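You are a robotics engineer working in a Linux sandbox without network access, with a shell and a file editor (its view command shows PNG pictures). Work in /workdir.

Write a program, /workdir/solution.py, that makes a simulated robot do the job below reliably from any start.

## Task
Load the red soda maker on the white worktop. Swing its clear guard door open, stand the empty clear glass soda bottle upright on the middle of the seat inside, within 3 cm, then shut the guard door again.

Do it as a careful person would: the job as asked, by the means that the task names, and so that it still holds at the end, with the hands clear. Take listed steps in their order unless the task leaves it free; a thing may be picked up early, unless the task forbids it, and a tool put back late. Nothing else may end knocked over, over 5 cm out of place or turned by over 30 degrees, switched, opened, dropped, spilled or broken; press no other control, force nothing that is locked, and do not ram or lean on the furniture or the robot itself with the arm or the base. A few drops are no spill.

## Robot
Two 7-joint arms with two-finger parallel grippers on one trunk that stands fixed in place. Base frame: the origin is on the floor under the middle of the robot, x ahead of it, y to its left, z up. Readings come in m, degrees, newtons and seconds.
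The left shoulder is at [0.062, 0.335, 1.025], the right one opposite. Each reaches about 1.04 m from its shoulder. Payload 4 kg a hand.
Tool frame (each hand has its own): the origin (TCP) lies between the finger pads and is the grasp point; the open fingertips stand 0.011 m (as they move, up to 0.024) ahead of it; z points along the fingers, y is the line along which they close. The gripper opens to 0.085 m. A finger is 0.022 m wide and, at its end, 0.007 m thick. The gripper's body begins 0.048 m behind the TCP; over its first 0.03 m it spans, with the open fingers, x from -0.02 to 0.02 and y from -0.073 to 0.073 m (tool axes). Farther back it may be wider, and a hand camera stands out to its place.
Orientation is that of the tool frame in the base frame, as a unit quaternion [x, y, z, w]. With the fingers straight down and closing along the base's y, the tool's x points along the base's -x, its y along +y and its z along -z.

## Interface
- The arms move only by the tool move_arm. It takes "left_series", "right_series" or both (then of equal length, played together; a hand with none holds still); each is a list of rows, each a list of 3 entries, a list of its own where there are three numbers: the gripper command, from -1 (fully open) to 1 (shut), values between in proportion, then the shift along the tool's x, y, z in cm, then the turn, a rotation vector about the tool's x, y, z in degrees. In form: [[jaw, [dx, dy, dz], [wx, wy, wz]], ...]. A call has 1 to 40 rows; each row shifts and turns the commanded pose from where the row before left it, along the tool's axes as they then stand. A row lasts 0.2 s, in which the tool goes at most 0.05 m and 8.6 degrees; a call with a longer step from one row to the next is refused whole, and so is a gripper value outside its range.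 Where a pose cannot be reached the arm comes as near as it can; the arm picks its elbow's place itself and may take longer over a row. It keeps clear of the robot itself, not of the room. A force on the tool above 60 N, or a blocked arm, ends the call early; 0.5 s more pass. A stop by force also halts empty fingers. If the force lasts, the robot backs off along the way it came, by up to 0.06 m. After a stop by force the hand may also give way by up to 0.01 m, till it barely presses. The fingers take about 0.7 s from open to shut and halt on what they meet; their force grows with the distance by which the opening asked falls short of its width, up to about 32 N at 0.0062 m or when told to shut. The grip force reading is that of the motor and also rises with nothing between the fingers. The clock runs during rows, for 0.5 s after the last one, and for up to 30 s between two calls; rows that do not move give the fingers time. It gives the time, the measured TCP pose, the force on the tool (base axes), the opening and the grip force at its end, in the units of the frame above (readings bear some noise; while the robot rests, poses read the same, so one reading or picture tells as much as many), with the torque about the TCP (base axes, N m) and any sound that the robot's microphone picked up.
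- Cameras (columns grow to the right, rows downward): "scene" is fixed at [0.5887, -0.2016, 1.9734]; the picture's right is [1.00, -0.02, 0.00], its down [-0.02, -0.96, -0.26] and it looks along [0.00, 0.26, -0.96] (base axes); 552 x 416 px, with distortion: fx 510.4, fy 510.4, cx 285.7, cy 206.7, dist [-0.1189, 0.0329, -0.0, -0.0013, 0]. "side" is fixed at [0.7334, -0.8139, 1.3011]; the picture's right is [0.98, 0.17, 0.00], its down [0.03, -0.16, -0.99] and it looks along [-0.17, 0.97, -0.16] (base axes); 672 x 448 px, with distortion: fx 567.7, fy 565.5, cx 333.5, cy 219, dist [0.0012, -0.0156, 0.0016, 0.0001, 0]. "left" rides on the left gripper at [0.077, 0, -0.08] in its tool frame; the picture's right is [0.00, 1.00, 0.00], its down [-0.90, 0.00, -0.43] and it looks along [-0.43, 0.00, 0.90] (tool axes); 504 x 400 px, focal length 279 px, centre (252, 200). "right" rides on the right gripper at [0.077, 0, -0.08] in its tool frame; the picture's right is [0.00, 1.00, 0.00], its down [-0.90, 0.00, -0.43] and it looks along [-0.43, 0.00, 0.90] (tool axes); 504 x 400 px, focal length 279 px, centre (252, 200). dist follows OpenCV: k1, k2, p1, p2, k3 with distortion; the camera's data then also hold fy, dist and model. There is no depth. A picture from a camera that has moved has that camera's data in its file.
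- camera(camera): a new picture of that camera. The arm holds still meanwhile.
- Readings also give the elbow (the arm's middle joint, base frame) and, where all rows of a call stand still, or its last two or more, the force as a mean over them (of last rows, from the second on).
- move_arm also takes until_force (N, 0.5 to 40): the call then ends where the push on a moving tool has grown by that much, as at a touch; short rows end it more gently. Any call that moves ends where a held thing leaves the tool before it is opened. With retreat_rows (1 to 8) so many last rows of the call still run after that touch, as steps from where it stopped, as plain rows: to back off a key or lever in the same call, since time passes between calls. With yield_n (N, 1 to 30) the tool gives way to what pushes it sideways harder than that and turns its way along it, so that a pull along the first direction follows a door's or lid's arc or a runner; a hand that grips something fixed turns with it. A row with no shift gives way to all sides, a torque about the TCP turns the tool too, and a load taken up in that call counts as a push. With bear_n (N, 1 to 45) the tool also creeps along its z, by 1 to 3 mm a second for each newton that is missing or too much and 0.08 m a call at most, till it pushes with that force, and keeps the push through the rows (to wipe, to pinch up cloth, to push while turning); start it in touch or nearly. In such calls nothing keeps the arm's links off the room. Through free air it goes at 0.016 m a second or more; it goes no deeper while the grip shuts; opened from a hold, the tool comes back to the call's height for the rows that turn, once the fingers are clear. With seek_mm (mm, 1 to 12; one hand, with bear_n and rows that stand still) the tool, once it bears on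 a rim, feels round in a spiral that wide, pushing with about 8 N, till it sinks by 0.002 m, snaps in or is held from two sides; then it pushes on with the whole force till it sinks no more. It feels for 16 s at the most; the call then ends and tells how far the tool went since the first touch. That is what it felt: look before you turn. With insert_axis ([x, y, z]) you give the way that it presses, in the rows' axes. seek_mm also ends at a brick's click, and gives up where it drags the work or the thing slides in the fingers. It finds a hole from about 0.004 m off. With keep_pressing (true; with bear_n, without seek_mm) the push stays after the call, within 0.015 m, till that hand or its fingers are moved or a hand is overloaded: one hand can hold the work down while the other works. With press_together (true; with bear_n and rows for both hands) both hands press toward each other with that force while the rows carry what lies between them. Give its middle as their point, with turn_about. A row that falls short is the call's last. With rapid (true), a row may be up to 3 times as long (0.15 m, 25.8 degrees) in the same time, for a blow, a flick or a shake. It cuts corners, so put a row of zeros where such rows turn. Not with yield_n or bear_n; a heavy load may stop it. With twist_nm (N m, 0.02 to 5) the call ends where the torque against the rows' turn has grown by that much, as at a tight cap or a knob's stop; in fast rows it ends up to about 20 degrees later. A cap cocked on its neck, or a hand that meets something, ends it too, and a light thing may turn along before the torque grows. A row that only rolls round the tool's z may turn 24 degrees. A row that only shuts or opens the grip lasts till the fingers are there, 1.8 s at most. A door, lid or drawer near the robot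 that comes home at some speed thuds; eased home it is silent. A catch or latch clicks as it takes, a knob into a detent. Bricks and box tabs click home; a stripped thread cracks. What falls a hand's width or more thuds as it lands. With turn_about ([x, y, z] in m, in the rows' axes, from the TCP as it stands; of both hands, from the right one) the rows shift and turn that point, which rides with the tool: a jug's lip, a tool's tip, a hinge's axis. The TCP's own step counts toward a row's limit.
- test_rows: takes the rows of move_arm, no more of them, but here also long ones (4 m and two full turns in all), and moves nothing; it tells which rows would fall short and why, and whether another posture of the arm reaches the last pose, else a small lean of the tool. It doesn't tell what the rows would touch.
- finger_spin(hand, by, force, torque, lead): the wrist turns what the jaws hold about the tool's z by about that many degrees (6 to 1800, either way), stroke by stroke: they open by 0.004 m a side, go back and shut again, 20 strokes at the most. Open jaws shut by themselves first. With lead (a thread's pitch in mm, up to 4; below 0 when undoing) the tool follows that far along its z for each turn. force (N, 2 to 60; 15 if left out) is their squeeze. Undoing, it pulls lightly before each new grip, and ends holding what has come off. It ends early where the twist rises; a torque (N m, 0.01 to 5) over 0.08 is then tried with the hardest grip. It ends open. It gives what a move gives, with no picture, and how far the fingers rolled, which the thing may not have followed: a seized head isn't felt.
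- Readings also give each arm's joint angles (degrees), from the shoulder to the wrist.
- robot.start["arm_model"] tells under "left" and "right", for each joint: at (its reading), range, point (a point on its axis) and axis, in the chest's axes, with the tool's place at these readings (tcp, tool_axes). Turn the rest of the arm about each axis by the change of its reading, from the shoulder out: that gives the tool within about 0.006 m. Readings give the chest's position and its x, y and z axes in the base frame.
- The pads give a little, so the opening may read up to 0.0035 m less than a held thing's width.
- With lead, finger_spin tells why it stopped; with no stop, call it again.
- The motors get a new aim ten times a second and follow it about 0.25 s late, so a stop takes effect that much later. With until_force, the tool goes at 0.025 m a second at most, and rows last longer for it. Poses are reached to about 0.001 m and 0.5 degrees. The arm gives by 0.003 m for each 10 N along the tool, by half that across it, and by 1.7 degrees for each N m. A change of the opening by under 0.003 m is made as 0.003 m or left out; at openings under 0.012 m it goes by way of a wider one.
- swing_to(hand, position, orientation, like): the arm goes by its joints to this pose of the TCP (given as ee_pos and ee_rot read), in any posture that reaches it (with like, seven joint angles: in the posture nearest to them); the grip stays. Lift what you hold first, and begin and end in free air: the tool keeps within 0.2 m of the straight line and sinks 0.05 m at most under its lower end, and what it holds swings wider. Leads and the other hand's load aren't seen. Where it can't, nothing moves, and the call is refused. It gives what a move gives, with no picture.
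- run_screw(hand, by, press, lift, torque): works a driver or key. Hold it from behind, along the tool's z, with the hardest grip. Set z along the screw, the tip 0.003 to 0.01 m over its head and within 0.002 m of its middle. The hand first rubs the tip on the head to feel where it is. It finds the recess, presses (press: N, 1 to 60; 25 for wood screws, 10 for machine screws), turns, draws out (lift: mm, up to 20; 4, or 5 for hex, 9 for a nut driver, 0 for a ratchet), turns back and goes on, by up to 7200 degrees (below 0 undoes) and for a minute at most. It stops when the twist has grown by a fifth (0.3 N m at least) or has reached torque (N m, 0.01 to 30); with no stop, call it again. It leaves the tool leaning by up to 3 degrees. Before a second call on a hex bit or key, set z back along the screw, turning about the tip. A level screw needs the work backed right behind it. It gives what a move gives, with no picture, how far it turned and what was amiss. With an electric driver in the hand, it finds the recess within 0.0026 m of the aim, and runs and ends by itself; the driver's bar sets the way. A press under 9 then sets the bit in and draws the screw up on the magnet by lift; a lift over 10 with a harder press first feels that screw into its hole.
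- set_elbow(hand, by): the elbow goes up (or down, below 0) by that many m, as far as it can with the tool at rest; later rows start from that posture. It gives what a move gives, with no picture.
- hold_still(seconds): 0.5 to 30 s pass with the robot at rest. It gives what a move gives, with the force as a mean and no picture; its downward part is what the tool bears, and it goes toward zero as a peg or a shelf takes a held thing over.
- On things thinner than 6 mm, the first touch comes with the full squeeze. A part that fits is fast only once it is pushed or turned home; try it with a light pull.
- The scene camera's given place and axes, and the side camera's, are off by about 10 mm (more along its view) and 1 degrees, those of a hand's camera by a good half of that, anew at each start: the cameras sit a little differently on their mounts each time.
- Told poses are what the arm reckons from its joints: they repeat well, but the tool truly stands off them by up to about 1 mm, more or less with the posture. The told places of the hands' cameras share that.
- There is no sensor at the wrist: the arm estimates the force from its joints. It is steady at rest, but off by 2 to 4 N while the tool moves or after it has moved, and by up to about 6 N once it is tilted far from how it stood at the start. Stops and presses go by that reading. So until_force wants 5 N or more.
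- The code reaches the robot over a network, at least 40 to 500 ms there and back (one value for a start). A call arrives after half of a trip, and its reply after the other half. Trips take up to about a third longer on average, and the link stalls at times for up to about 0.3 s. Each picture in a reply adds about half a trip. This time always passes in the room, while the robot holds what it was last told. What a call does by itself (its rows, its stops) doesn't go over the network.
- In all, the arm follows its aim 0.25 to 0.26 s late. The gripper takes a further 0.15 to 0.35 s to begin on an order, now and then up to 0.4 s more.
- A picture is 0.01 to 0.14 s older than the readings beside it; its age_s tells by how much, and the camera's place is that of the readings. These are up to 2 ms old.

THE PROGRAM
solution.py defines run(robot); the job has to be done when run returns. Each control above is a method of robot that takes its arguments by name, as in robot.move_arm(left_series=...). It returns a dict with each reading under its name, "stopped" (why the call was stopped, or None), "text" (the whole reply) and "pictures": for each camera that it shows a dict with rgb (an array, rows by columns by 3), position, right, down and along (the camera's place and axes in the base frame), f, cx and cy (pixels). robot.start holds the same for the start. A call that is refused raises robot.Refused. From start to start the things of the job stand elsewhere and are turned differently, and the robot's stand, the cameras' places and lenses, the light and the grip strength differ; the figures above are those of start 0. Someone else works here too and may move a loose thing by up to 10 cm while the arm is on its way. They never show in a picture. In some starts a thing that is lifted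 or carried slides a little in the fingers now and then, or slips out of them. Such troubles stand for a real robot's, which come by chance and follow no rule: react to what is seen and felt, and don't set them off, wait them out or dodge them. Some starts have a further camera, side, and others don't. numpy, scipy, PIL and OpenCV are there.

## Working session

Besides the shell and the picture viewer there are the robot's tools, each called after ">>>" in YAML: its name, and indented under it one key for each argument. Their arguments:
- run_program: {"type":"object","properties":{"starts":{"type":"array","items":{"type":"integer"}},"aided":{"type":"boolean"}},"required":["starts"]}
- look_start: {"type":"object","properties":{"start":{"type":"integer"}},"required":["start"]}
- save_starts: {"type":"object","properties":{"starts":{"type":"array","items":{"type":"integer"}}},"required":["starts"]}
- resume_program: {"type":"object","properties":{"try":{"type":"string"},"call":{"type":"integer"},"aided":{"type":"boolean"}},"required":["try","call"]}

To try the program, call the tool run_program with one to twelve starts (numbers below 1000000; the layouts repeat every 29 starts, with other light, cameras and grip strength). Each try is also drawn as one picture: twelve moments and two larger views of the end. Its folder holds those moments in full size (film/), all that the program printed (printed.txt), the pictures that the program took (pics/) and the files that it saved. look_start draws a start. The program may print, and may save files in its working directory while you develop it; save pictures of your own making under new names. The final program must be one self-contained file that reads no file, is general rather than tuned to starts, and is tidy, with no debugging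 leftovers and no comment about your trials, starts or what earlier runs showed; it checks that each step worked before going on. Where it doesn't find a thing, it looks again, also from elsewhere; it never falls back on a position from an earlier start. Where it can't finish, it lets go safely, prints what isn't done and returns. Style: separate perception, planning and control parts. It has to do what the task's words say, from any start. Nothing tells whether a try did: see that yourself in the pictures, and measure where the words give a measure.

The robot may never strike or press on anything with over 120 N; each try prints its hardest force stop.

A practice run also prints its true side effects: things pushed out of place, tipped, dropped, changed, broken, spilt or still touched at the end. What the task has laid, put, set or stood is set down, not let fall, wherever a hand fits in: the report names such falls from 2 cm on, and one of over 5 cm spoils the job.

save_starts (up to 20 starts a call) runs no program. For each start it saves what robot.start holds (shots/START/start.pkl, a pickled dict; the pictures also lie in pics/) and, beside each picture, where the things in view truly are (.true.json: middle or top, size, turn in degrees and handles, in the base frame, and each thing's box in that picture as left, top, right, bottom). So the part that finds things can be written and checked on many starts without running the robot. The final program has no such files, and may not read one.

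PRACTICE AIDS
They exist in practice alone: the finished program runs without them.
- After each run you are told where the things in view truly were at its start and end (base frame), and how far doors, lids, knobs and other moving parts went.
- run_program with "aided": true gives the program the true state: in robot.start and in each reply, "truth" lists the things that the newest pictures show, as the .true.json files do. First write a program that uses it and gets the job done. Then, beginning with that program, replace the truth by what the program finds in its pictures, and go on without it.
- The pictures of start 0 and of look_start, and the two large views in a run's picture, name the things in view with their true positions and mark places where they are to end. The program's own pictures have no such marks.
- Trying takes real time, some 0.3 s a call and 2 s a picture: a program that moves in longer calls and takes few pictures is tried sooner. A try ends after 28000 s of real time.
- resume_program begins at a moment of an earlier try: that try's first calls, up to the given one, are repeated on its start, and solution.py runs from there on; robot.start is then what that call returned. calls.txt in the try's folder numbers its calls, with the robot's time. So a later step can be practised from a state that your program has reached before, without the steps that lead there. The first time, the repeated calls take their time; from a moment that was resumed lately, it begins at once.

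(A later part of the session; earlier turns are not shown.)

```bash
cd /workdir; python3 -c "
import pickle,json,glob
import numpy as np
for i in range(29):
    s=pickle.load(open(f'shots/{i}/start.pkl','rb'))
    things={}
    for f in glob.glob(f'shots/{i}/pics/*.true.json'):
        t=json.load(open(f))
        t=t if isinstance(t,list) else t.get('things',t)
        for o in t: things[o['name']]=o
    print(i, s['left_ee_pos'], s['right_ee_pos'], s['chest position'], {c:(p['position'],p['rgb'].shape[:2],p['f']) for c,p in s['pictures'].items() if c in ('scene','side')})
    for n,o in things.items():
        print('    ',{k:v for k,v in o.items() if k!='box'})
" | head -150
```

```text
0 [0.3401, 0.16, 1.27] [0.3564, -0.1209, 1.2704] [-0.0001, 0.0001, 1.025] {'scene': (array([ 0.5887, -0.2016,  1.9734]), (416, 552), 510.4), 'side': (array([ 0.7334, -0.8139,  1.3011]), (448, 672), 567.7)}
     {'name': 'soda maker guard door', 'centre': [0.833, -0.007, 1.16], 'handles': [[0.792, -0.06, 1.16]], 'moves': 'turns', 'axis': [0.0, 0.0, -1.0], 'pivot': [0.828, 0.075, 0.932], 'now': 0.0, 'shut_open': [0.0, 110.0]}
     {'name': 'soda bottle', 'centre': [0.63, -0.111, 1.035], 'size': [0.084, 0.084, 0.25], 'yaw': 89.0, 'tilt': 0, 'foot_top_z': [0.91, 1.16]}
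     {'name': 'soda maker cabin', 'top': [0.915, 0.0, 0.93], 'size': [0.1, 0.1], 'yaw': -90.0}
     {'name': 'spotted white wine glass', 'centre': [0.549, 0.22, 1.007], 'size': [0.074, 0.07, 0.195], 'yaw': 143.0, 'tilt': 0, 'foot_top_z': [0.91, 1.105]}
     {'name': 'spotted red wine glass', 'centre': [0.549, 0.35, 1.017], 'size': [0.088, 0.084, 0.215], 'yaw': 15.0, 'tilt': 0, 'foot_top_z': [0.91, 1.125]}
1 [0.3471, 0.1453, 1.2702] [0.3394, -0.1608, 1.2705] [-0.0002, 0.0, 1.0248] {'scene': (array([ 0.6244, -0.1342,  2.0088]), (416, 552), 510.4), 'side': (array([ 0.5165, -1.1791,  1.3973]), (448, 672), 610.6)}
     {'name': 'soda maker guard door', 'centre': [0.883, -0.057, 1.16], 'handles': [[0.842, -0.11, 1.16]], 'moves': 'turns', 'axis': [0.0, 0.0, -1.0], 'pivot': [0.878, 0.025, 0.932], 'now': 0.0, 'shut_open': [0.0, 110.0]}
     {'name': 'soda bottle', 'centre': [0.714, -0.122, 1.035], 'size': [0.084, 0.084, 0.25], 'yaw': -80.0, 'tilt': 0, 'foot_top_z': [0.91, 1.16]}
     {'name': 'soda maker cabin', 'top': [0.965, -0.05, 0.93], 'size': [0.1, 0.1], 'yaw': -90.0}
     {'name': 'spotted red wine glass', 'centre': [0.675, 0.165, 1.017], 'size': [0.088, 0.084, 0.215], 'yaw': 15.0, 'tilt': 0, 'foot_top_z': [0.91, 1.125]}
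     {'name': 'spotted white wine glass', 'centre': [0.675, 0.035, 1.007], 'size': [0.074, 0.07, 0.195], 'yaw': 143.0, 'tilt': 0, 'foot_top_z': [0.91, 1.105]}
2 [0.3542, 0.1258, 1.2707] [0.3339, -0.1734, 1.2701] [0.0002, -0.0, 1.0247] {'scene': (array([ 0.6533, -0.1081,  2.004 ]), (416, 552), 510.4), 'side': (array([ 0.5351, -1.1395,  1.5622]), (448, 672), 610.6)}
     {'name': 'soda maker guard door', 'centre': [0.833, -0.007, 1.16], 'handles': [[0.792, -0.06, 1.16]], 'moves': 'turns', 'axis': [0.0, 0.0, -1.0], 'pivot': [0.828, 0.075, 0.932], 'now': 0.0, 'shut_open': [0.0, 110.0]}
     {'name': 'soda bottle', 'centre': [0.649, -0.082, 1.035], 'size': [0.084, 0.084, 0.25], 'yaw': -97.0, 'tilt': 0, 'foot_top_z': [0.91, 1.16]}
     {'name': 'soda maker cabin', 'top': [0.915, 0.0, 0.93], 'size': [0.1, 0.1], 'yaw': -90.0}
     {'name': 'spotted white wine glass', 'centre': [0.684, 0.22, 1.007], 'size': [0.074, 0.07, 0.195], 'yaw': 143.0, 'tilt': 0, 'foot_top_z': [0.91, 1.105]}
3 [0.3456, 0.1485, 1.2703] [0.3586, -0.1133, 1.2705] [-0.0001, -0.0, 1.0249] {'scene': (array([ 0.7897, -1.0993,  1.4871]), (416, 552), 510.4), 'side': (array([ 0.2454, -1.4361,  1.5951]), (448, 672), 610.6)}
     {'name': 'soda maker guard door', 'centre': [0.833, -0.007, 1.16], 'handles': [[0.792, -0.06, 1.16]], 'moves': 'turns', 'axis': [0.0, 0.0, -1.0], 'pivot': [0.828, 0.075, 0.932], 'now': 0.0, 'shut_open': [0.0, 110.0]}
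     {'name': 'soda bottle', 'centre': [0.773, 0.117, 1.035], 'size': [0.084, 0.084, 0.25], 'yaw': 168.0, 'tilt': 0, 'foot_top_z': [0.91, 1.16]}
     {'name': 'soda maker cabin', 'top': [0.915, 0.0, 0.93], 'size': [0.1, 0.1], 'yaw': -90.0}
     {'name': 'spotted white wine glass', 'centre': [0.625, 0.271, 1.007], 'size': [0.074, 0.07, 0.195], 'yaw': 143.0, 'tilt': 0, 'foot_top_z': [0.91, 1.105]}
     {'name': 'spotted red wine glass', 'centre': [0.625, 0.401, 1.017], 'size': [0.088, 0.084, 0.215], 'yaw': 15.0, 'tilt': 0, 'foot_top_z': [0.91, 1.125]}
4 [0.3516, 0.1341, 1.2698] [0.3476, -0.1441, 1.2696] [-0.0, 0.0, 1.0248] {'scene': (array([ 0.4686, -0.1613,  1.988 ]), (416, 552), 510.4), 'side': (array([ 0.5677, -1.1593,  1.4976]), (448, 672), 610.6)}
     {'name': 'soda maker guard door', 'centre': [0.833, -0.007, 1.16], 'handles': [[0.792, -0.06, 1.16]], 'moves': 'turns', 'axis': [0.0, 0.0, -1.0], 'pivot': [0.828, 0.075, 0.932], 'now': 0.0, 'shut_open': [0.0, 110.0]}
     {'name': 'soda bottle', 'centre': [0.552, -0.098, 1.035], 'size': [0.084, 0.084, 0.25], 'yaw': -18.0, 'tilt': 0, 'foot_top_z': [0.91, 1.16]}
     {'name': 'soda maker cabin', 'top': [0.915, 0.0, 0.93], 'size': [0.1, 0.1], 'yaw': -90.0}
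     {'name': 'spotted white wine glass', 'centre': [0.625, 0.267, 1.007], 'size': [0.074, 0.07, 0.195], 'yaw': 143.0, 'tilt': 0, 'foot_top_z': [0.91, 1.105]}
     {'name': 'spotted red wine glass', 'centre': [0.625, 0.397, 1.017], 'size': [0.088, 0.084, 0.215], 'yaw': 15.0, 'tilt': 0, 'foot_top_z': [0.91, 1.125]}
5 [0.351, 0.1358, 1.2697] [0.3247, -0.189, 1.2698] [-0.0001, -0.0001, 1.0248] {'scene': (array([ 0.6656, -0.1281,  2.0185]), (416, 552), 463.0), 'side': (array([ 0.6636, -0.9063,  1.2992]), (448, 672), 610.6)}
     {'name': 'soda maker guard door', 'centre': [0.833, -0.007, 1.16], 'handles': [[0.792, -0.06, 1.16]], 'moves': 'turns', 'axis': [0.0, 0.0, -1.0], 'pivot': [0.828, 0.075, 0.932], 'now': 0.0, 'shut_open': [0.0, 110.0]}
     {'name': 'soda bottle', 'centre': [0.729, -0.221, 1.035], 'size': [0.084, 0.084, 0.25], 'yaw': 95.0, 'tilt': 0, 'foot_top_z': [0.91, 1.16]}
     {'name': 'soda maker cabin', 'top': [0.915, 0.0, 0.93], 'size': [0.1, 0.1], 'yaw': -90.0}
     {'name': 'spotted red wine glass', 'centre': [0.625, 0.179, 1.017], 'size': [0.088, 0.084, 0.215], 'yaw': 15.0, 'tilt': 0, 'foot_top_z': [0.91, 1.125]}
     {'name': 'spotted white wine glass', 'centre': [0.625, 0.049, 1.007], 'size': [0.074, 0.07, 0.195], 'yaw': 143.0, 'tilt': 0, 'foot_top_z': [0.91, 1.105]}
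6 [0.2714, 0.3713, 1.2695] [0.3739, -0.3356, 1.1291] [0.0, -0.0001, 1.0247] {'scene': (array([0.3295, 0.528 , 2.1461]), (416, 552), 510.4), 'side': (array([ 1.6442, -0.9477,  1.8381]), (448, 672), 610.6)}
     {'name': 'soda maker guard door', 'centre': [0.629, 0.619, 1.16], 'handles': [[0.638, 0.553, 1.16]], 'moves': 'turns', 'axis': [0.0, 0.0, -1.0], 'pivot': [0.568, 0.674, 0.932], 'now': 0.0, 'shut_open': [0.0, 110.0]}
     {'name': 'soda bottle', 'centre': [0.353, 0.474, 1.035], 'size': [0.084, 0.084, 0.25], 'yaw': -30.0, 'tilt': 0, 'foot_top_z': [0.91, 1.16]}
     {'name': 'soda maker cabin', 'top': [0.682, 0.682, 0.93], 'size': [0.1, 0.1], 'yaw': -45.0}
     {'name': 'spotted white wine glass', 'centre': [0.281, 0.674, 1.007], 'size': [0.074, 0.07, 0.195], 'yaw': -172.0, 'tilt': 0, 'foot_top_z': [0.91, 1.105]}
7 [0.3734, 0.335, 1.1291] [0.327, -0.1862, 1.2699] [0.0, -0.0001, 1.0248] {'scene': (array([ 0.6453, -0.1667,  2.006 ]), (416, 552), 510.4), 'side': (array([ 0.5522, -1.1183,  1.4777]), (448, 672), 610.6)}
     {'name': 'soda maker guard door', 'centre': [0.883, -0.057, 1.16], 'handles': [[0.842, -0.11, 1.16]], 'moves': 'turns', 'axis': [0.0, 0.0, -1.0], 'pivot': [0.878, 0.025, 0.932], 'now': 0.0, 'shut_open': [0.0, 110.0]}
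     {'name': 'soda bottle', 'centre': [0.649, -0.184, 1.035], 'size': [0.084, 0.084, 0.25], 'yaw': 164.0, 'tilt': 0, 'foot_top_z': [0.91, 1.16]}
     {'name': 'soda maker cabin', 'top': [0.965, -0.05, 0.93], 'size': [0.1, 0.1], 'yaw': -90.0}
     {'name': 'spotted red wine glass', 'centre': [0.675, 0.195, 1.017], 'size': [0.088, 0.084, 0.215], 'yaw': 15.0, 'tilt': 0, 'foot_top_z': [0.91, 1.125]}
     {'name': 'spotted white wine glass', 'centre': [0.675, 0.065, 1.007], 'size': [0.074, 0.07, 0.195], 'yaw': 143.0, 'tilt': 0, 'foot_top_z': [0.91, 1.105]}
8 [0.3499, 0.1385, 1.2698] [0.3498, -0.1381, 1.2697] [0.0001, -0.0, 1.0249] {'scene': (array([ 0.5905, -0.0173,  1.9954]), (416, 552), 510.4), 'side': (array([ 0.6408, -0.8142,  1.3201]), (448, 672), 583.1)}
     {'name': 'soda maker guard door', 'centre': [0.833, -0.007, 1.16], 'handles': [[0.792, -0.06, 1.16]], 'moves': 'turns', 'axis': [0.0, 0.0, -1.0], 'pivot': [0.828, 0.075, 0.932], 'now': 0.0, 'shut_open': [0.0, 110.0]}
     {'name': 'soda bottle', 'centre': [0.685, -0.067, 1.035], 'size': [0.084, 0.084, 0.25], 'yaw': -165.0, 'tilt': 0, 'foot_top_z': [0.91, 1.16]}
     {'name': 'soda maker cabin', 'top': [0.915, 0.0, 0.93], 'size': [0.1, 0.1], 'yaw': -90.0}
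     {'name': 'spotted white wine glass', 'centre': [0.69, 0.22, 1.007], 'size': [0.074, 0.07, 0.195], 'yaw': 143.0, 'tilt': 0, 'foot_top_z': [0.91, 1.105]}
9 [0.339, 0.1639, 1.2698] [0.357, -0.119, 1.2702] [-0.0001, -0.0001, 1.0247] {'scene': (array([0.5601, 0.3524, 1.9569]), (416, 552), 510.4), 'side': (array([ 0.8234, -0.7979,  1.3746]), (448, 672), 569.8)}
     {'name': 'soda maker guard door', 'centre': [0.883, -0.007, 1.16], 'handles': [[0.842, -0.06, 1.16]], 'moves': 'turns', 'axis': [0.0, 0.0, -1.0], 'pivot': [0.878, 0.075, 0.932], 'now': 0.0, 'shut_open': [0.0, 110.0]}
     {'name': 'soda bottle', 'centre': [0.566, 0.05, 1.035], 'size': [0.084, 0.084, 0.25], 'yaw': -166.0, 'tilt': 0, 'foot_top_z': [0.91, 1.16]}
     {'name': 'soda maker cabin', 'top': [0.965, 0.0, 0.93], 'size': [0.1, 0.1], 'yaw': -90.0}
     {'name': 'spotted white wine glass', 'centre': [0.675, 0.178, 1.007], 'size': [0.074, 0.07, 0.195], 'yaw': 143.0, 'tilt': 0, 'foot_top_z': [0.91, 1.105]}
     {'name': 'spotted red wine glass', 'centre': [0.675, 0.308, 1.017], 'size': [0.088, 0.084, 0.215], 'yaw': 15.0, 'tilt': 0, 'foot_top_z': [0.91, 1.125]}
10 [0.3301, 0.1805, 1.27] [0.3335, -0.1738, 1.2701] [-0.0, 0.0001, 1.0249] {'scene': (array([ 0.7208, -0.1515,  2.0326]), (416, 552), 466.3), 'side': (array([ 0.5739, -0.8859,  1.301 ]), (448, 672), 610.6)}
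     {'name': 'soda maker guard door', 'centre': [0.883, 0.043, 1.16], 'handles': [[0.842, -0.01, 1.16]], 'moves': 'turns', 'axis': [0.0, 0.0, -1.0], 'pivot': [0.878, 0.125, 0.932], 'now': 0.0, 'shut_open': [0.0, 110.0]}
     {'name': 'soda bottle', 'centre': [0.728, -0.193, 1.035], 'size': [0.084, 0.084, 0.25], 'yaw': -5.0, 'tilt': 0, 'foot_top_z': [0.91, 1.16]}
     {'name': 'soda maker cabin', 'top': [0.965, 0.05, 0.93], 'size': [0.1, 0.1], 'yaw': -90.0}
     {'name': 'spotted white wine glass', 'centre': [0.675, 0.212, 1.007], 'size': [0.074, 0.07, 0.195], 'yaw': 143.0, 'tilt': 0, 'foot_top_z': [0.91, 1.105]}
     {'name': 'spotted red wine glass', 'centre': [0.675, 0.342, 1.017], 'size': [0.088, 0.084, 0.215], 'yaw': 15.0, 'tilt': 0, 'foot_top_z': [0.91, 1.125]}
11 [0.3366, 0.1672, 1.2702] [0.3385, -0.163, 1.2701] [-0.0, -0.0001, 1.0248] {'scene': (array([ 0.5905, -0.1102,  2.0202]), (416, 552), 510.4), 'side': (array([ 0.5225, -0.8336,  1.3142]), (448, 672), 610.6)}
     {'name': 'soda maker guard door', 'centre': [0.883, 0.043, 1.16], 'handles': [[0.842, -0.01, 1.16]], 'moves': 'turns', 'axis': [0.0, 0.0, -1.0], 'pivot': [0.878, 0.125, 0.932], 'now': 0.0, 'shut_open': [0.0, 110.0]}
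     {'name': 'soda bottle', 'centre': [0.675, -0.045, 1.035], 'size': [0.084, 0.084, 0.25], 'yaw': -169.0, 'tilt': 0, 'foot_top_z': [0.91, 1.16]}
     {'name': 'soda maker cabin', 'top': [0.965, 0.05, 0.93], 'size': [0.1, 0.1], 'yaw': -90.0}
     {'name': 'spotted red wine glass', 'centre': [0.675, 0.24, 1.017], 'size': [0.088, 0.084, 0.215], 'yaw': 15.0, 'tilt': 0, 'foot_top_z': [0.91, 1.125]}
     {'name': 'spotted white wine glass', 'centre': [0.675, 0.11, 1.007], 'size': [0.074, 0.07, 0.195], 'yaw': 143.0, 'tilt': 0, 'foot_top_z': [0.91, 1.105]}
12 [0.3408, 0.1598, 1.2699] [0.3555, -0.1244, 1.2703] [-0.0001, 0.0, 1.0249] {'scene': (array([ 0.596 , -0.0934,  1.9935]), (416, 552), 510.4), 'side': (array([ 0.6887, -0.7945,  1.3942]), (448, 672), 587.8)}
     {'name': 'soda maker guard door', 'centre': [0.833, -0.007, 1.16], 'handles': [[0.792, -0.06, 1.16]], 'moves': 'turns', 'axis': [0.0, 0.0, -1.0], 'pivot': [0.828, 0.075, 0.932], 'now': 0.0, 'shut_open': [0.0, 110.0]}
     {'name': 'soda bottle', 'centre': [0.613, -0.107, 1.035], 'size': [0.084, 0.084, 0.25], 'yaw': 0.0, 'tilt': 0, 'foot_top_z': [0.91, 1.16]}
     {'name': 'soda maker cabin', 'top': [0.915, 0.0, 0.93], 'size': [0.1, 0.1], 'yaw': -90.0}
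     {'name': 'spotted red wine glass', 'centre': [0.625, 0.167, 1.017], 'size': [0.088, 0.084, 0.215], 'yaw': 15.0, 'tilt': 0, 'foot_top_z': [0.91, 1.125]}
     {'name': 'spotted white wine glass', 'centre': [0.625, 0.037, 1.007], 'size': [0.074, 0.07, 0.195], 'yaw': 143.0, 'tilt': 0, 'foot_top_z': [0.91, 1.105]}
13 [0.3513, 0.1354, 1.2697] [0.3391, -0.1631, 1.2701] [-0.0, -0.0002, 1.0248] {'scene': (array([ 0.6371, -0.4018,  1.9656]), (416, 552), 475.3), 'side': (array([ 0.6159, -1.2806,  1.356 ]), (448, 672), 610.6)}
     {'name': 'soda maker guard door', 'centre': [0.833, -0.007, 1.16], 'handles': [[0.792, -0.06, 1.16]], 'moves': 'turns', 'axis': [0.0, 0.0, -1.0], 'pivot': [0.828, 0.075, 0.932], 'now': 0.0, 'shut_open': [0.0, 110.0]}
     {'name': 'soda bottle', 'centre': [0.711, -0.269, 1.035], 'size': [0.084, 0.084, 0.25], 'yaw': -102.0, 'tilt': 0, 'foot_top_z': [0.91, 1.16]}
     {'name': 'soda maker cabin', 'top': [0.915, 0.0, 0.93], 'size': [0.1, 0.1], 'yaw': -90.0}
     {'name': 'spotted red wine glass', 'centre': [0.625, 0.162, 1.017], 'size': [0.088, 0.084, 0.215], 'yaw': 15.0, 'tilt': 0, 'foot_top_z': [0.91, 1.125]}
     {'name': 'spotted white wine glass', 'centre': [0.625, 0.032, 1.007], 'size': [0.074, 0.07, 0.195], 'yaw': 143.0, 'tilt': 0, 'foot_top_z': [0.91, 1.105]}
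14 [0.3408, 0.1592, 1.2698] [0.3497, -0.1382, 1.2701] [0.0, 0.0002, 1.0247] {'scene': (array([ 0.6473, -0.2627,  1.9741]), (416, 552), 510.4), 'side': (array([ 0.6312, -0.8569,  1.3029]), (448, 672), 610.6)}
     {'name': 'soda maker guard door', 'centre': [0.833, -0.007, 1.16], 'handles': [[0.792, -0.06, 1.16]], 'moves': 'turns', 'axis': [0.0, 0.0, -1.0], 'pivot': [0.828, 0.075, 0.932], 'now': 0.0, 'shut_open': [0.0, 110.0]}
     {'name': 'soda bottle', 'centre': [0.661, -0.172, 1.035], 'size': [0.084, 0.084, 0.25], 'yaw': 79.0, 'tilt': 0, 'foot_top_z': [0.91, 1.16]}
     {'name': 'soda maker cabin', 'top': [0.915, 0.0, 0.93], 'size': [0.1, 0.1], 'yaw': -90.0}
     {'name': 'spotted white wine glass', 'centre': [0.625, 0.141, 1.007], 'size': [0.074, 0.07, 0.195], 'yaw': 143.0, 'tilt': 0, 'foot_top_z': [0.91, 1.105]}
     {'name': 'spotted red wine glass', 'centre': [0.625, 0.271, 1.017], 'size': [0.088, 0.084, 0.215], 'yaw': 15.0, 'tilt': 0, 'foot_top_z': [0.91, 1.125]}
15 [0.3566, 0.1208, 1.2698] [0.3492, -0.1406, 1.2699] [0.0, 0.0, 1.0246] {'scene': (array([0.8205, 0.1478, 1.9935]), (416, 552), 510.4), 'side': (array([ 0.4729, -1.1753,  1.3622]), (448, 672), 610.6)}
     {'name': 'soda maker guard door', 'centre': [0.883, -0.007, 1.16], 'handles': [[0.842, -0.06, 1.16]], 'moves': 'turns', 'axis': [0.0, 0.0, -1.0], 'pivot': [0.878, 0.075, 0.932], 'now': 0.0, 'shut_open': [0.0, 110.0]}
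     {'name': 'soda bottle', 'centre': [0.64, 0.02, 1.035], 'size': [0.084, 0.084, 0.25], 'yaw': 176.0, 'tilt': 0, 'foot_top_z': [0.91, 1.16]}
     {'name': 'soda maker cabin', 'top': [0.965, 0.0, 0.93], 'size': [0.1, 0.1], 'yaw': -90.0}
16 [0.4989, 0.3352, 1.13] [0.3169, -0.2024, 1.2702] [0.0, 0.0001, 1.0249] {'scene': (array([0.7995, 0.1357, 2.0109]), (416, 552), 473.8), 'side': (array([ 0.5186, -1.1175,  1.4493]), (448, 672), 610.6)}
     {'name': 'soda maker guard door', 'centre': [0.833, -0.057, 1.16], 'handles': [[0.792, -0.11, 1.16]], 'moves': 'turns', 'axis': [0.0, 0.0, -1.0], 'pivot': [0.828, 0.025, 0.932], 'now': 0.0, 'shut_open': [0.0, 110.0]}
     {'name': 'soda bottle', 'centre': [0.685, -0.187, 1.035], 'size': [0.084, 0.084, 0.25], 'yaw': -90.0, 'tilt': 0, 'foot_top_z': [0.91, 1.16]}
     {'name': 'soda maker cabin', 'top': [0.915, -0.05, 0.93], 'size': [0.1, 0.1], 'yaw': -90.0}
     {'name': 'spotted red wine glass', 'centre': [0.558, 0.3, 1.017], 'size': [0.088, 0.084, 0.215], 'yaw': 15.0, 'tilt': 0, 'foot_top_z': [0.91, 1.125]}
     {'name': 'spotted white wine glass', 'centre': [0.558, 0.17, 1.007], 'size': [0.074, 0.07, 0.195], 'yaw': 143.0, 'tilt': 0, 'foot_top_z': [0.91, 1.105]}
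     {'name': 'glass polisher power switch', 'centre': [0.779, 0.23, 0.962], 'handles': [[0.772, 0.23, 0.962]], 'moves': 'turns', 'axis': [1.0, 0.0, 0.0], 'pivot': [0.79, 0.23, 0.962], 'now': 0.0, 'shut_open': [0.0, 70.0]}
     {'name': 'polishing mop', 'centre': [0.885, 0.23, 1.137], 'moves': 'turns', 'axis': [0.0, 0.0, 1.0], 'pivot': [0.885, 0.23, 1.037], 'now': 0.0, 'shut_open': [0.0, 360.0]}
17 [0.3367, 0.1675, 1.2701] [0.3562, -0.1207, 1.2703] [0.0, 0.0001, 1.0248] {'scene': (array([0.7242, 0.1788, 1.986 ]), (416, 552), 492.9), 'side': (array([ 0.6413, -1.1238,  1.3422]), (448, 672), 610.6)}
     {'name': 'soda maker guard door', 'centre': [0.833, -0.007, 1.16], 'handles': [[0.792, -0.06, 1.16]], 'moves': 'turns', 'axis': [0.0, 0.0, -1.0], 'pivot': [0.828, 0.075, 0.932], 'now': 0.0, 'shut_open': [0.0, 110.0]}
     {'name': 'soda bottle', 'centre': [0.695, 0.161, 1.035], 'size': [0.084, 0.084, 0.25], 'yaw': 98.0, 'tilt': 0, 'foot_top_z': [0.91, 1.16]}
     {'name': 'soda maker cabin', 'top': [0.915, 0.0, 0.93], 'size': [0.1, 0.1], 'yaw': -90.0}
     {'name': 'spotted white wine glass', 'centre': [0.582, 0.22, 1.007], 'size': [0.074, 0.07, 0.195], 'yaw': 143.0, 'tilt': 0, 'foot_top_z': [0.91, 1.105]}
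     {'name': 'spotted red wine glass', 'centre': [0.582, 0.35, 1.017], 'size': [0.088, 0.084, 0.215], 'yaw': 15.0, 'tilt': 0, 'foot_top_z': [0.91, 1.125]}
18 [0.3566, 0.1201, 1.2697] [0.3192, -0.1982, 1.2707] [-0.0002, 0.0001, 1.0248] {'scene': (array([ 0.6934, -0.3227,  1.9974]), (416, 552), 510.4), 'side': (array([ 0.3752, -1.6154,  1.5542]), (448, 672), 610.6)}
     {'name': 'soda maker guard door', 'centre': [0.883, -0.057, 1.16], 'handles': [[0.842, -0.11, 1.16]], 'moves': 'turns', 'axis': [0.0, 0.0, -1.0], 'pivot': [0.878, 0.025, 0.932], 'now': 0.0, 'shut_open': [0.0, 110.0]}
     {'name': 'soda bottle', 'centre': [0.659, -0.221, 1.035], 'size': [0.084, 0.084, 0.25], 'yaw': -102.0, 'tilt': 0, 'foot_top_z': [0.91, 1.16]}
     {'name': 'spotted red wine glass', 'centre': [0.675, 0.212, 1.017], 'size': [0.088, 0.084, 0.215], 'yaw': 15.0, 'tilt': 0, 'foot_top_z': [0.91, 1.125]}
     {'name': 'spotted white wine glass', 'centre': [0.675, 0.082, 1.007], 'size': [0.074, 0.07, 0.195], 'yaw': 143.0, 'tilt': 0, 'foot_top_z': [0.91, 1.105]}
19 [0.34, 0.161, 1.27] [0.3293, -0.181, 1.27] [0.0001, 0.0001, 1.0248] {'scene': (array([ 0.5443, -0.1689,  1.9902]), (416, 552), 510.4), 'side': (array([ 0.6162, -1.1426,  1.5687]), (448, 672), 610.6)}
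     {'name': 'soda maker guard door', 'centre': [0.833, -0.007, 1.16], 'handles': [[0.792, -0.06, 1.16]], 'moves': 'turns', 'axis': [0.0, 0.0, -1.0], 'pivot': [0.828, 0.075, 0.932], 'now': 0.0, 'shut_open': [0.0, 110.0]}
     {'name': 'soda bottle', 'centre': [0.795, -0.158, 1.035], 'size': [0.084, 0.084, 0.25], 'yaw': -8.0, 'tilt': 0, 'foot_top_z': [0.91, 1.16]}
     {'name': 'soda maker cabin', 'top': [0.915, 0.0, 0.93], 'size': [0.1, 0.1], 'yaw': -90.0}
     {'name': 'spotted red wine glass', 'centre': [0.625, 0.189, 1.017], 'size': [0.088, 0.084, 0.215], 'yaw': 15.0, 'tilt': 0, 'foot_top_z': [0.91, 1.125]}
     {'name': 'spotted white wine glass', 'centre': [0.625, 0.059, 1.007], 'size': [0.074, 0.07, 0.195], 'yaw': 143.0, 'tilt': 0, 'foot_top_z': [0.91, 1.105]}
20 [0.3346, 0.1718, 1.2708] [0.3594, -0.1117, 1.27] [-0.0002, 0.0, 1.0248] {'scene': (array([ 0.566 , -0.0055,  1.9967]), (416, 552), 510.4), 'side': (array([ 0.5086, -1.1082,  1.4533]), (448, 672), 610.6)}
     {'name': 'soda maker guard door', 'centre': [0.833, -0.007, 1.16], 'handles': [[0.792, -0.06, 1.16]], 'moves': 'turns', 'axis': [0.0, 0.0, -1.0], 'pivot': [0.828, 0.075, 0.932], 'now': 0.0, 'shut_open': [0.0, 110.0]}
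     {'name': 'soda bottle', 'centre': [0.605, 0.037, 1.035], 'size': [0.084, 0.084, 0.25], 'yaw': 170.0, 'tilt': 0, 'foot_top_z': [0.91, 1.16]}
     {'name': 'soda maker cabin', 'top': [0.915, 0.0, 0.93], 'size': [0.1, 0.1], 'yaw': -90.0}
     {'name': 'spotted white wine glass', 'centre': [0.574, 0.22, 1.007], 'size': [0.074, 0.07, 0.195], 'yaw': 143.0, 'tilt': 0, 'foot_top_z': [0.91, 1.105]}
     {'name': 'spotted red wine glass', 'centre': [0.574, 0.35, 1.017], 'size': [0.088, 0.084, 0.215], 'yaw': 15.0, 'tilt': 0, 'foot_top_z': [0.91, 1.125]}
21 [0.348, 0.1421, 1.2701] [0.3416, -0.1573, 1.2696] [-0.0001, -0.0, 1.0247] {'scene': (array([ 0.4958, -0.2129,  1.9859]), (416, 552), 510.4), 'side': (array([ 0.7522, -0.8522,  1.3931]), (448, 672), 610.6)}
     {'name': 'soda maker guard door', 'centre': [0.883, -0.007, 1.16], 'handles': [[0.842, -0.06, 1.16]], 'moves': 'turns', 'axis': [0.0, 0.0, -1.0], 'pivot': [0.878, 0.075, 0.932], 'now': 0.0, 'shut_open': [0.0, 110.0]}
     {'name': 'soda bottle', 'centre': [0.835, -0.158, 1.035], 'size': [0.084, 0.084, 0.25], 'yaw': -90.0, 'tilt': 0, 'foot_top_z': [0.91, 1.16]}
     {'name': 'soda maker cabin', 'top': [0.965, 0.0, 0.93], 'size': [0.1, 0.1], 'yaw': -90.0}
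     {'name': 'spotted white wine glass', 'centre': [0.71, 0.22, 1.007], 'size': [0.074, 0.07, 0.195], 'yaw': 143.0, 'tilt': 0, 'foot_top_z': [0.91, 1.105]}
22 [0.3485, 0.143, 1.2688] [0.3424, -0.156, 1.27] [-0.0001, 0.0, 1.0249] {'scene': (array([0.567 , 0.1256, 1.9871]), (416, 552), 507.2), 'side': (array([ 0.5981, -1.1084,  1.5746]), (448, 672), 610.6)}
     {'name': 'soda maker guard door', 'centre': [0.833, -0.007, 1.16], 'handles': [[0.792, -0.06, 1.16]], 'moves': 'turns', 'axis': [0.0, 0.0, -1.0], 'pivot': [0.828, 0.075, 0.932], 'now': 0.0, 'shut_open': [0.0, 110.0]}
     {'name': 'soda bottle', 'centre': [0.623, 0.113, 1.035], 'size': [0.084, 0.084, 0.25], 'yaw': -89.0, 'tilt': 0, 'foot_top_z': [0.91, 1.16]}
     {'name': 'soda maker cabin', 'top': [0.915, 0.0, 0.93], 'size': [0.1, 0.1], 'yaw': -90.0}
     {'name': 'spotted white wine glass', 'centre': [0.703, 0.22, 1.007], 'size': [0.074, 0.07, 0.195], 'yaw': 143.0, 'tilt': 0, 'foot_top_z': [0.91, 1.105]}
23 [0.3735, 0.3359, 1.129] [0.3165, -0.2026, 1.2699] [0.0002, 0.0, 1.0248] {'scene': (array([ 0.6538, -0.0355,  2.031 ]), (416, 552), 337.1), 'side': (array([ 0.7633, -1.1302,  1.3557]), (448, 672), 610.6)}
     {'name': 'soda maker guard door', 'centre': [0.833, -0.057, 1.16], 'handles': [[0.792, -0.11, 1.16]], 'moves': 'turns', 'axis': [0.0, 0.0, -1.0], 'pivot': [0.828, 0.025, 0.932], 'now': 0.0, 'shut_open': [0.0, 110.0]}
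     {'name': 'soda bottle', 'centre': [0.563, -0.103, 1.035], 'size': [0.084, 0.084, 0.25], 'yaw': 169.0, 'tilt': 0, 'foot_top_z': [0.91, 1.16]}
     {'name': 'soda maker cabin', 'top': [0.915, -0.05, 0.93], 'size': [0.1, 0.1], 'yaw': -90.0}
     {'name': 'spotted red wine glass', 'centre': [0.625, 0.245, 1.017], 'size': [0.088, 0.084, 0.215], 'yaw': 15.0, 'tilt': 0, 'foot_top_z': [0.91, 1.125]}
     {'name': 'spotted white wine glass', 'centre': [0.625, 0.115, 1.007], 'size': [0.074, 0.07, 0.195], 'yaw': 143.0, 'tilt': 0, 'foot_top_z': [0.91, 1.105]}
24 [0.35, 0.1382, 1.2703] [0.3068, -0.2171, 1.2697] [0.0001, 0.0002, 1.0248] {'scene': (array([ 0.5075, -0.2267,  1.9961]), (416, 552), 510.4), 'side': (array([ 0.7307, -0.9014,  1.3518]), (448, 672), 601.1)}
     {'name': 'soda maker guard door', 'centre': [0.833, -0.057, 1.16], 'handles': [[0.792, -0.11, 1.16]], 'moves': 'turns', 'axis': [0.0, 0.0, -1.0], 'pivot': [0.828, 0.025, 0.932], 'now': 0.0, 'shut_open': [0.0, 110.0]}
     {'name': 'soda bottle', 'centre': [0.618, -0.247, 1.035], 'size': [0.084, 0.084, 0.25], 'yaw': 95.0, 'tilt': 0, 'foot_top_z': [0.91, 1.16]}
     {'name': 'soda maker cabin', 'top': [0.915, -0.05, 0.93], 'size': [0.1, 0.1], 'yaw': -90.0}
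     {'name': 'spotted white wine glass', 'centre': [0.625, 0.13, 1.007], 'size': [0.074, 0.07, 0.195], 'yaw': 143.0, 'tilt': 0, 'foot_top_z': [0.91, 1.105]}
     {'name': 'spotted red wine glass', 'centre': [0.625, 0.26, 1.017], 'size': [0.088, 0.084, 0.215], 'yaw': 15.0, 'tilt': 0, 'foot_top_z': [0.91, 1.125]}
25 [0.3485, 0.1404, 1.2706] [0.3341, -0.1728, 1.27] [0.0, -0.0001, 1.0249] {'scene': (array([0.6229, 0.0821, 2.0297]), (416, 552), 510.4), 'side': (array([ 0.4639, -1.167 ,  1.5308]), (448, 672), 610.6)}
     {'name': 'soda maker guard door', 'centre': [0.833, -0.007, 1.16], 'handles': [[0.792, -0.06, 1.16]], 'moves': 'turns', 'axis': [0.0, 0.0, -1.0], 'pivot': [0.828, 0.075, 0.932], 'now': 0.0, 'shut_open': [0.0, 110.0]}
     {'name': 'soda bottle', 'centre': [0.513, 0.057, 1.035], 'size': [0.084, 0.084, 0.25], 'yaw': -75.0, 'tilt': 0, 'foot_top_z': [0.91, 1.16]}
     {'name': 'soda maker cabin', 'top': [0.915, 0.0, 0.93], 'size': [0.1, 0.1], 'yaw': -90.0}
     {'name': 'spotted white wine glass', 'centre': [0.582, 0.22, 1.007], 'size': [0.074, 0.07, 0.195], 'yaw': 143.0, 'tilt': 0, 'foot_top_z': [0.91, 1.105]}
     {'name': 'spotted red wine glass', 'centre': [0.582, 0.35, 1.017], 'size': [0.088, 0.084, 0.215], 'yaw': 15.0, 'tilt': 0, 'foot_top_z': [0.91, 1.125]}
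```

```bash
cd /workdir; mkdir -p dev view; cat > dev/common.py <<'E'
import pickle,json,glob,numpy as np,cv2
def load(i):
    s=pickle.load(open(f'/workdir/shots/{i}/start.pkl','rb'))
    things={}
    for f in glob.glob(f'/workdir/shots/{i}/pics/*.true.json'):
        for o in json.load(open(f))['things']: things[o['name']]=o
    return s,things
def montage(ims,cols,path,labels=None):
    h=max(i.shape[0] for i in ims); w=max(i.shape[1] for i in ims)
    rows=(len(ims)+cols-1)//cols
    M=np.zeros((rows*h,cols*w,3),np.uint8)
    for k,im in enumerate(ims):
        im=np.ascontiguousarray(im).copy()
        if im.ndim==2: im=np.dstack([im]*3)
        if labels: cv2.putText(im,str(labels[k]),(5,20),0,0.7,(255,255,0),2)
        M[k//cols*h:k//cols*h+im.shape[0],k%cols*w:k%cols*w+im.shape[1]]=im
    cv2.imwrite(path,M[...,::-1])
E
cd dev; python3 -c "
from common import *
for i in range(29):
    s,t=load(i)
    b=t['soda bottle']['centre']; d=t['soda maker guard door']; 
    p=np.array(d['pivot'][:2]); h=np.array(d['handles'][0][:2])
    yaw=np.arctan2(*(h-p)[::-1])-np.arctan2(-0.135,-0.036)
    R=np.array([[np.cos(yaw),np.sin(yaw)],[-np.sin(yaw),np.cos(yaw)]])
    c=p+R.T@[0.087,-0.075]
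    f=lambda q: np.round(R@(np.array(q[:2])-c),3)
    print(i,np.round(c,3),round(np.degrees(yaw)),'bottle',f(b),'d_pivot %.3f'%np.linalg.norm(b[:2]-p),[(n[8:11],f(o['centre']),round(np.linalg.norm(o['centre'][:2]-p),3)) for n,o in t.items() if 'wine' in n],[n for n in t if 'wine' not in n and 'soda' not in n])
for k in range(3):
    ids=list(range(k*12,min(29,k*12+12)))
    montage([load(i)[0]['pictures']['scene']['rgb'] for i in ids],4,f'../view/scene{k}.png',ids)
    ids=[i for i in ids if 'side' in load(i)[0]['pictures']]
    montage([load(i)[0]['pictures']['side']['rgb'] for i in ids],3,f'../view/side{k}.png',ids)
" | sed 's/np.float64//g; s/array//g'
```

```text
0 [0.915 0.   ] 0 bottle [-0.285 -0.111] d_pivot 0.272 [('whi', ([-0.366,  0.22 ]), (0.314)), ('red', ([-0.366,  0.35 ]), (0.392))] []
1 [ 0.965 -0.05 ] 0 bottle [-0.251 -0.072] d_pivot 0.220 [('red', ([-0.29 ,  0.215]), (0.247)), ('whi', ([-0.29 ,  0.085]), (0.203))] []
2 [0.915 0.   ] 0 bottle [-0.266 -0.082] d_pivot 0.238 [('whi', ([-0.231,  0.22 ]), (0.204))] []
3 [0.915 0.   ] 0 bottle [-0.142  0.117] d_pivot 0.069 [('whi', ([-0.29 ,  0.271]), (0.282)), ('red', ([-0.29 ,  0.401]), (0.384))] []
4 [0.915 0.   ] 0 bottle [-0.363 -0.098] d_pivot 0.326 [('whi', ([-0.29 ,  0.267]), (0.279)), ('red', ([-0.29 ,  0.397]), (0.381))] []
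5 [0.915 0.   ] 0 bottle [-0.186 -0.221] d_pivot 0.312 [('red', ([-0.29 ,  0.179]), (0.228)), ('whi', ([-0.29 ,  0.049]), (0.205))] []
6 [0.683 0.682] 45 bottle [-0.38   0.086] d_pivot 0.294 [('whi', ([-0.29 ,  0.278]), (0.287))] []
7 [ 0.965 -0.05 ] 0 bottle [-0.316 -0.134] d_pivot 0.310 [('red', ([-0.29 ,  0.245]), (0.265)), ('whi', ([-0.29 ,  0.115]), (0.207))] []
8 [0.915 0.   ] 0 bottle [-0.23  -0.067] d_pivot 0.202 [('whi', ([-0.225,  0.22 ]), (0.2))] []
9 [ 0.965 -0.   ] 0 bottle [-0.399  0.05 ] d_pivot 0.313 [('whi', ([-0.29 ,  0.178]), (0.228)), ('red', ([-0.29 ,  0.308]), (0.309))] []
10 [0.965 0.05 ] 0 bottle [-0.237 -0.243] d_pivot 0.352 [('whi', ([-0.29 ,  0.162]), (0.221)), ('red', ([-0.29 ,  0.292]), (0.297))] []
11 [0.965 0.05 ] 0 bottle [-0.29  -0.095] d_pivot 0.265 [('red', ([-0.29,  0.19]), (0.233)), ('whi', ([-0.29,  0.06]), (0.204))] []
12 [0.915 0.   ] 0 bottle [-0.302 -0.107] d_pivot 0.282 [('red', ([-0.29 ,  0.167]), (0.223)), ('whi', ([-0.29 ,  0.037]), (0.207))] []
13 [0.915 0.   ] 0 bottle [-0.204 -0.269] d_pivot 0.363 [('red', ([-0.29 ,  0.162]), (0.221)), ('whi', ([-0.29 ,  0.032]), (0.208))] []
14 [0.915 0.   ] 0 bottle [-0.254 -0.172] d_pivot 0.298 [('whi', ([-0.29 ,  0.141]), (0.213)), ('red', ([-0.29 ,  0.271]), (0.282))] []
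15 [ 0.965 -0.   ] 0 bottle [-0.325  0.02 ] d_pivot 0.244 [] []
16 [ 0.915 -0.05 ] 0 bottle [-0.23  -0.137] d_pivot 0.256 [('red', ([-0.357,  0.35 ]), (0.385)), ('whi', ([-0.357,  0.22 ]), (0.306))] ['glass polisher power switch', 'polishing mop']
17 [0.915 0.   ] 0 bottle [-0.22   0.161] d_pivot 0.158 [('whi', ([-0.333,  0.22 ]), (0.286)), ('red', ([-0.333,  0.35 ]), (0.369))] []
18 [ 0.965 -0.05 ] 0 bottle [-0.306 -0.171] d_pivot 0.329 [('red', ([-0.29 ,  0.262]), (0.276)), ('whi', ([-0.29 ,  0.132]), (0.211))] []
19 [0.915 0.   ] 0 bottle [-0.12  -0.158] d_pivot 0.235 [('red', ([-0.29 ,  0.189]), (0.233)), ('whi', ([-0.29 ,  0.059]), (0.204))] []
20 [0.915 0.   ] 0 bottle [-0.31   0.037] d_pivot 0.226 [('whi', ([-0.341,  0.22 ]), (0.292)), ('red', ([-0.341,  0.35 ]), (0.374))] []
21 [ 0.965 -0.   ] 0 bottle [-0.13  -0.158] d_pivot 0.237 [('whi', ([-0.255,  0.22 ]), (0.222))] []
22 [0.915 0.   ] 0 bottle [-0.292  0.113] d_pivot 0.208 [('whi', ([-0.212,  0.22 ]), (0.191))] []
23 [ 0.915 -0.05 ] 0 bottle [-0.352 -0.053] d_pivot 0.294 [('red', ([-0.29 ,  0.295]), (0.299)), ('whi', ([-0.29 ,  0.165]), (0.222))] []
24 [ 0.915 -0.05 ] 0 bottle [-0.297 -0.197] d_pivot 0.344 [('whi', ([-0.29,  0.18]), (0.229)), ('red', ([-0.29,  0.31]), (0.311))] []
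25 [0.915 0.   ] 0 bottle [-0.402  0.057] d_pivot 0.316 [('whi', ([-0.333,  0.22 ]), (0.286)), ('red', ([-0.333,  0.35 ]), (0.369))] []
26 [0.915 0.   ] 0 bottle [-0.294 -0.049] d_pivot 0.241 [('whi', ([-0.29 ,  0.276]), (0.286)), ('red', ([-0.29 ,  0.406]), (0.388))] []
27 [0.965 0.05 ] 0 bottle [-0.317 -0.23 ] d_pivot 0.382 [('whi', ([-0.29 ,  0.141]), (0.213)), ('red', ([-0.29 ,  0.271]), (0.282))] []
28 [ 0.965 -0.   ] 0 bottle [-0.233 -0.142] d_pivot 0.262 [] []
```

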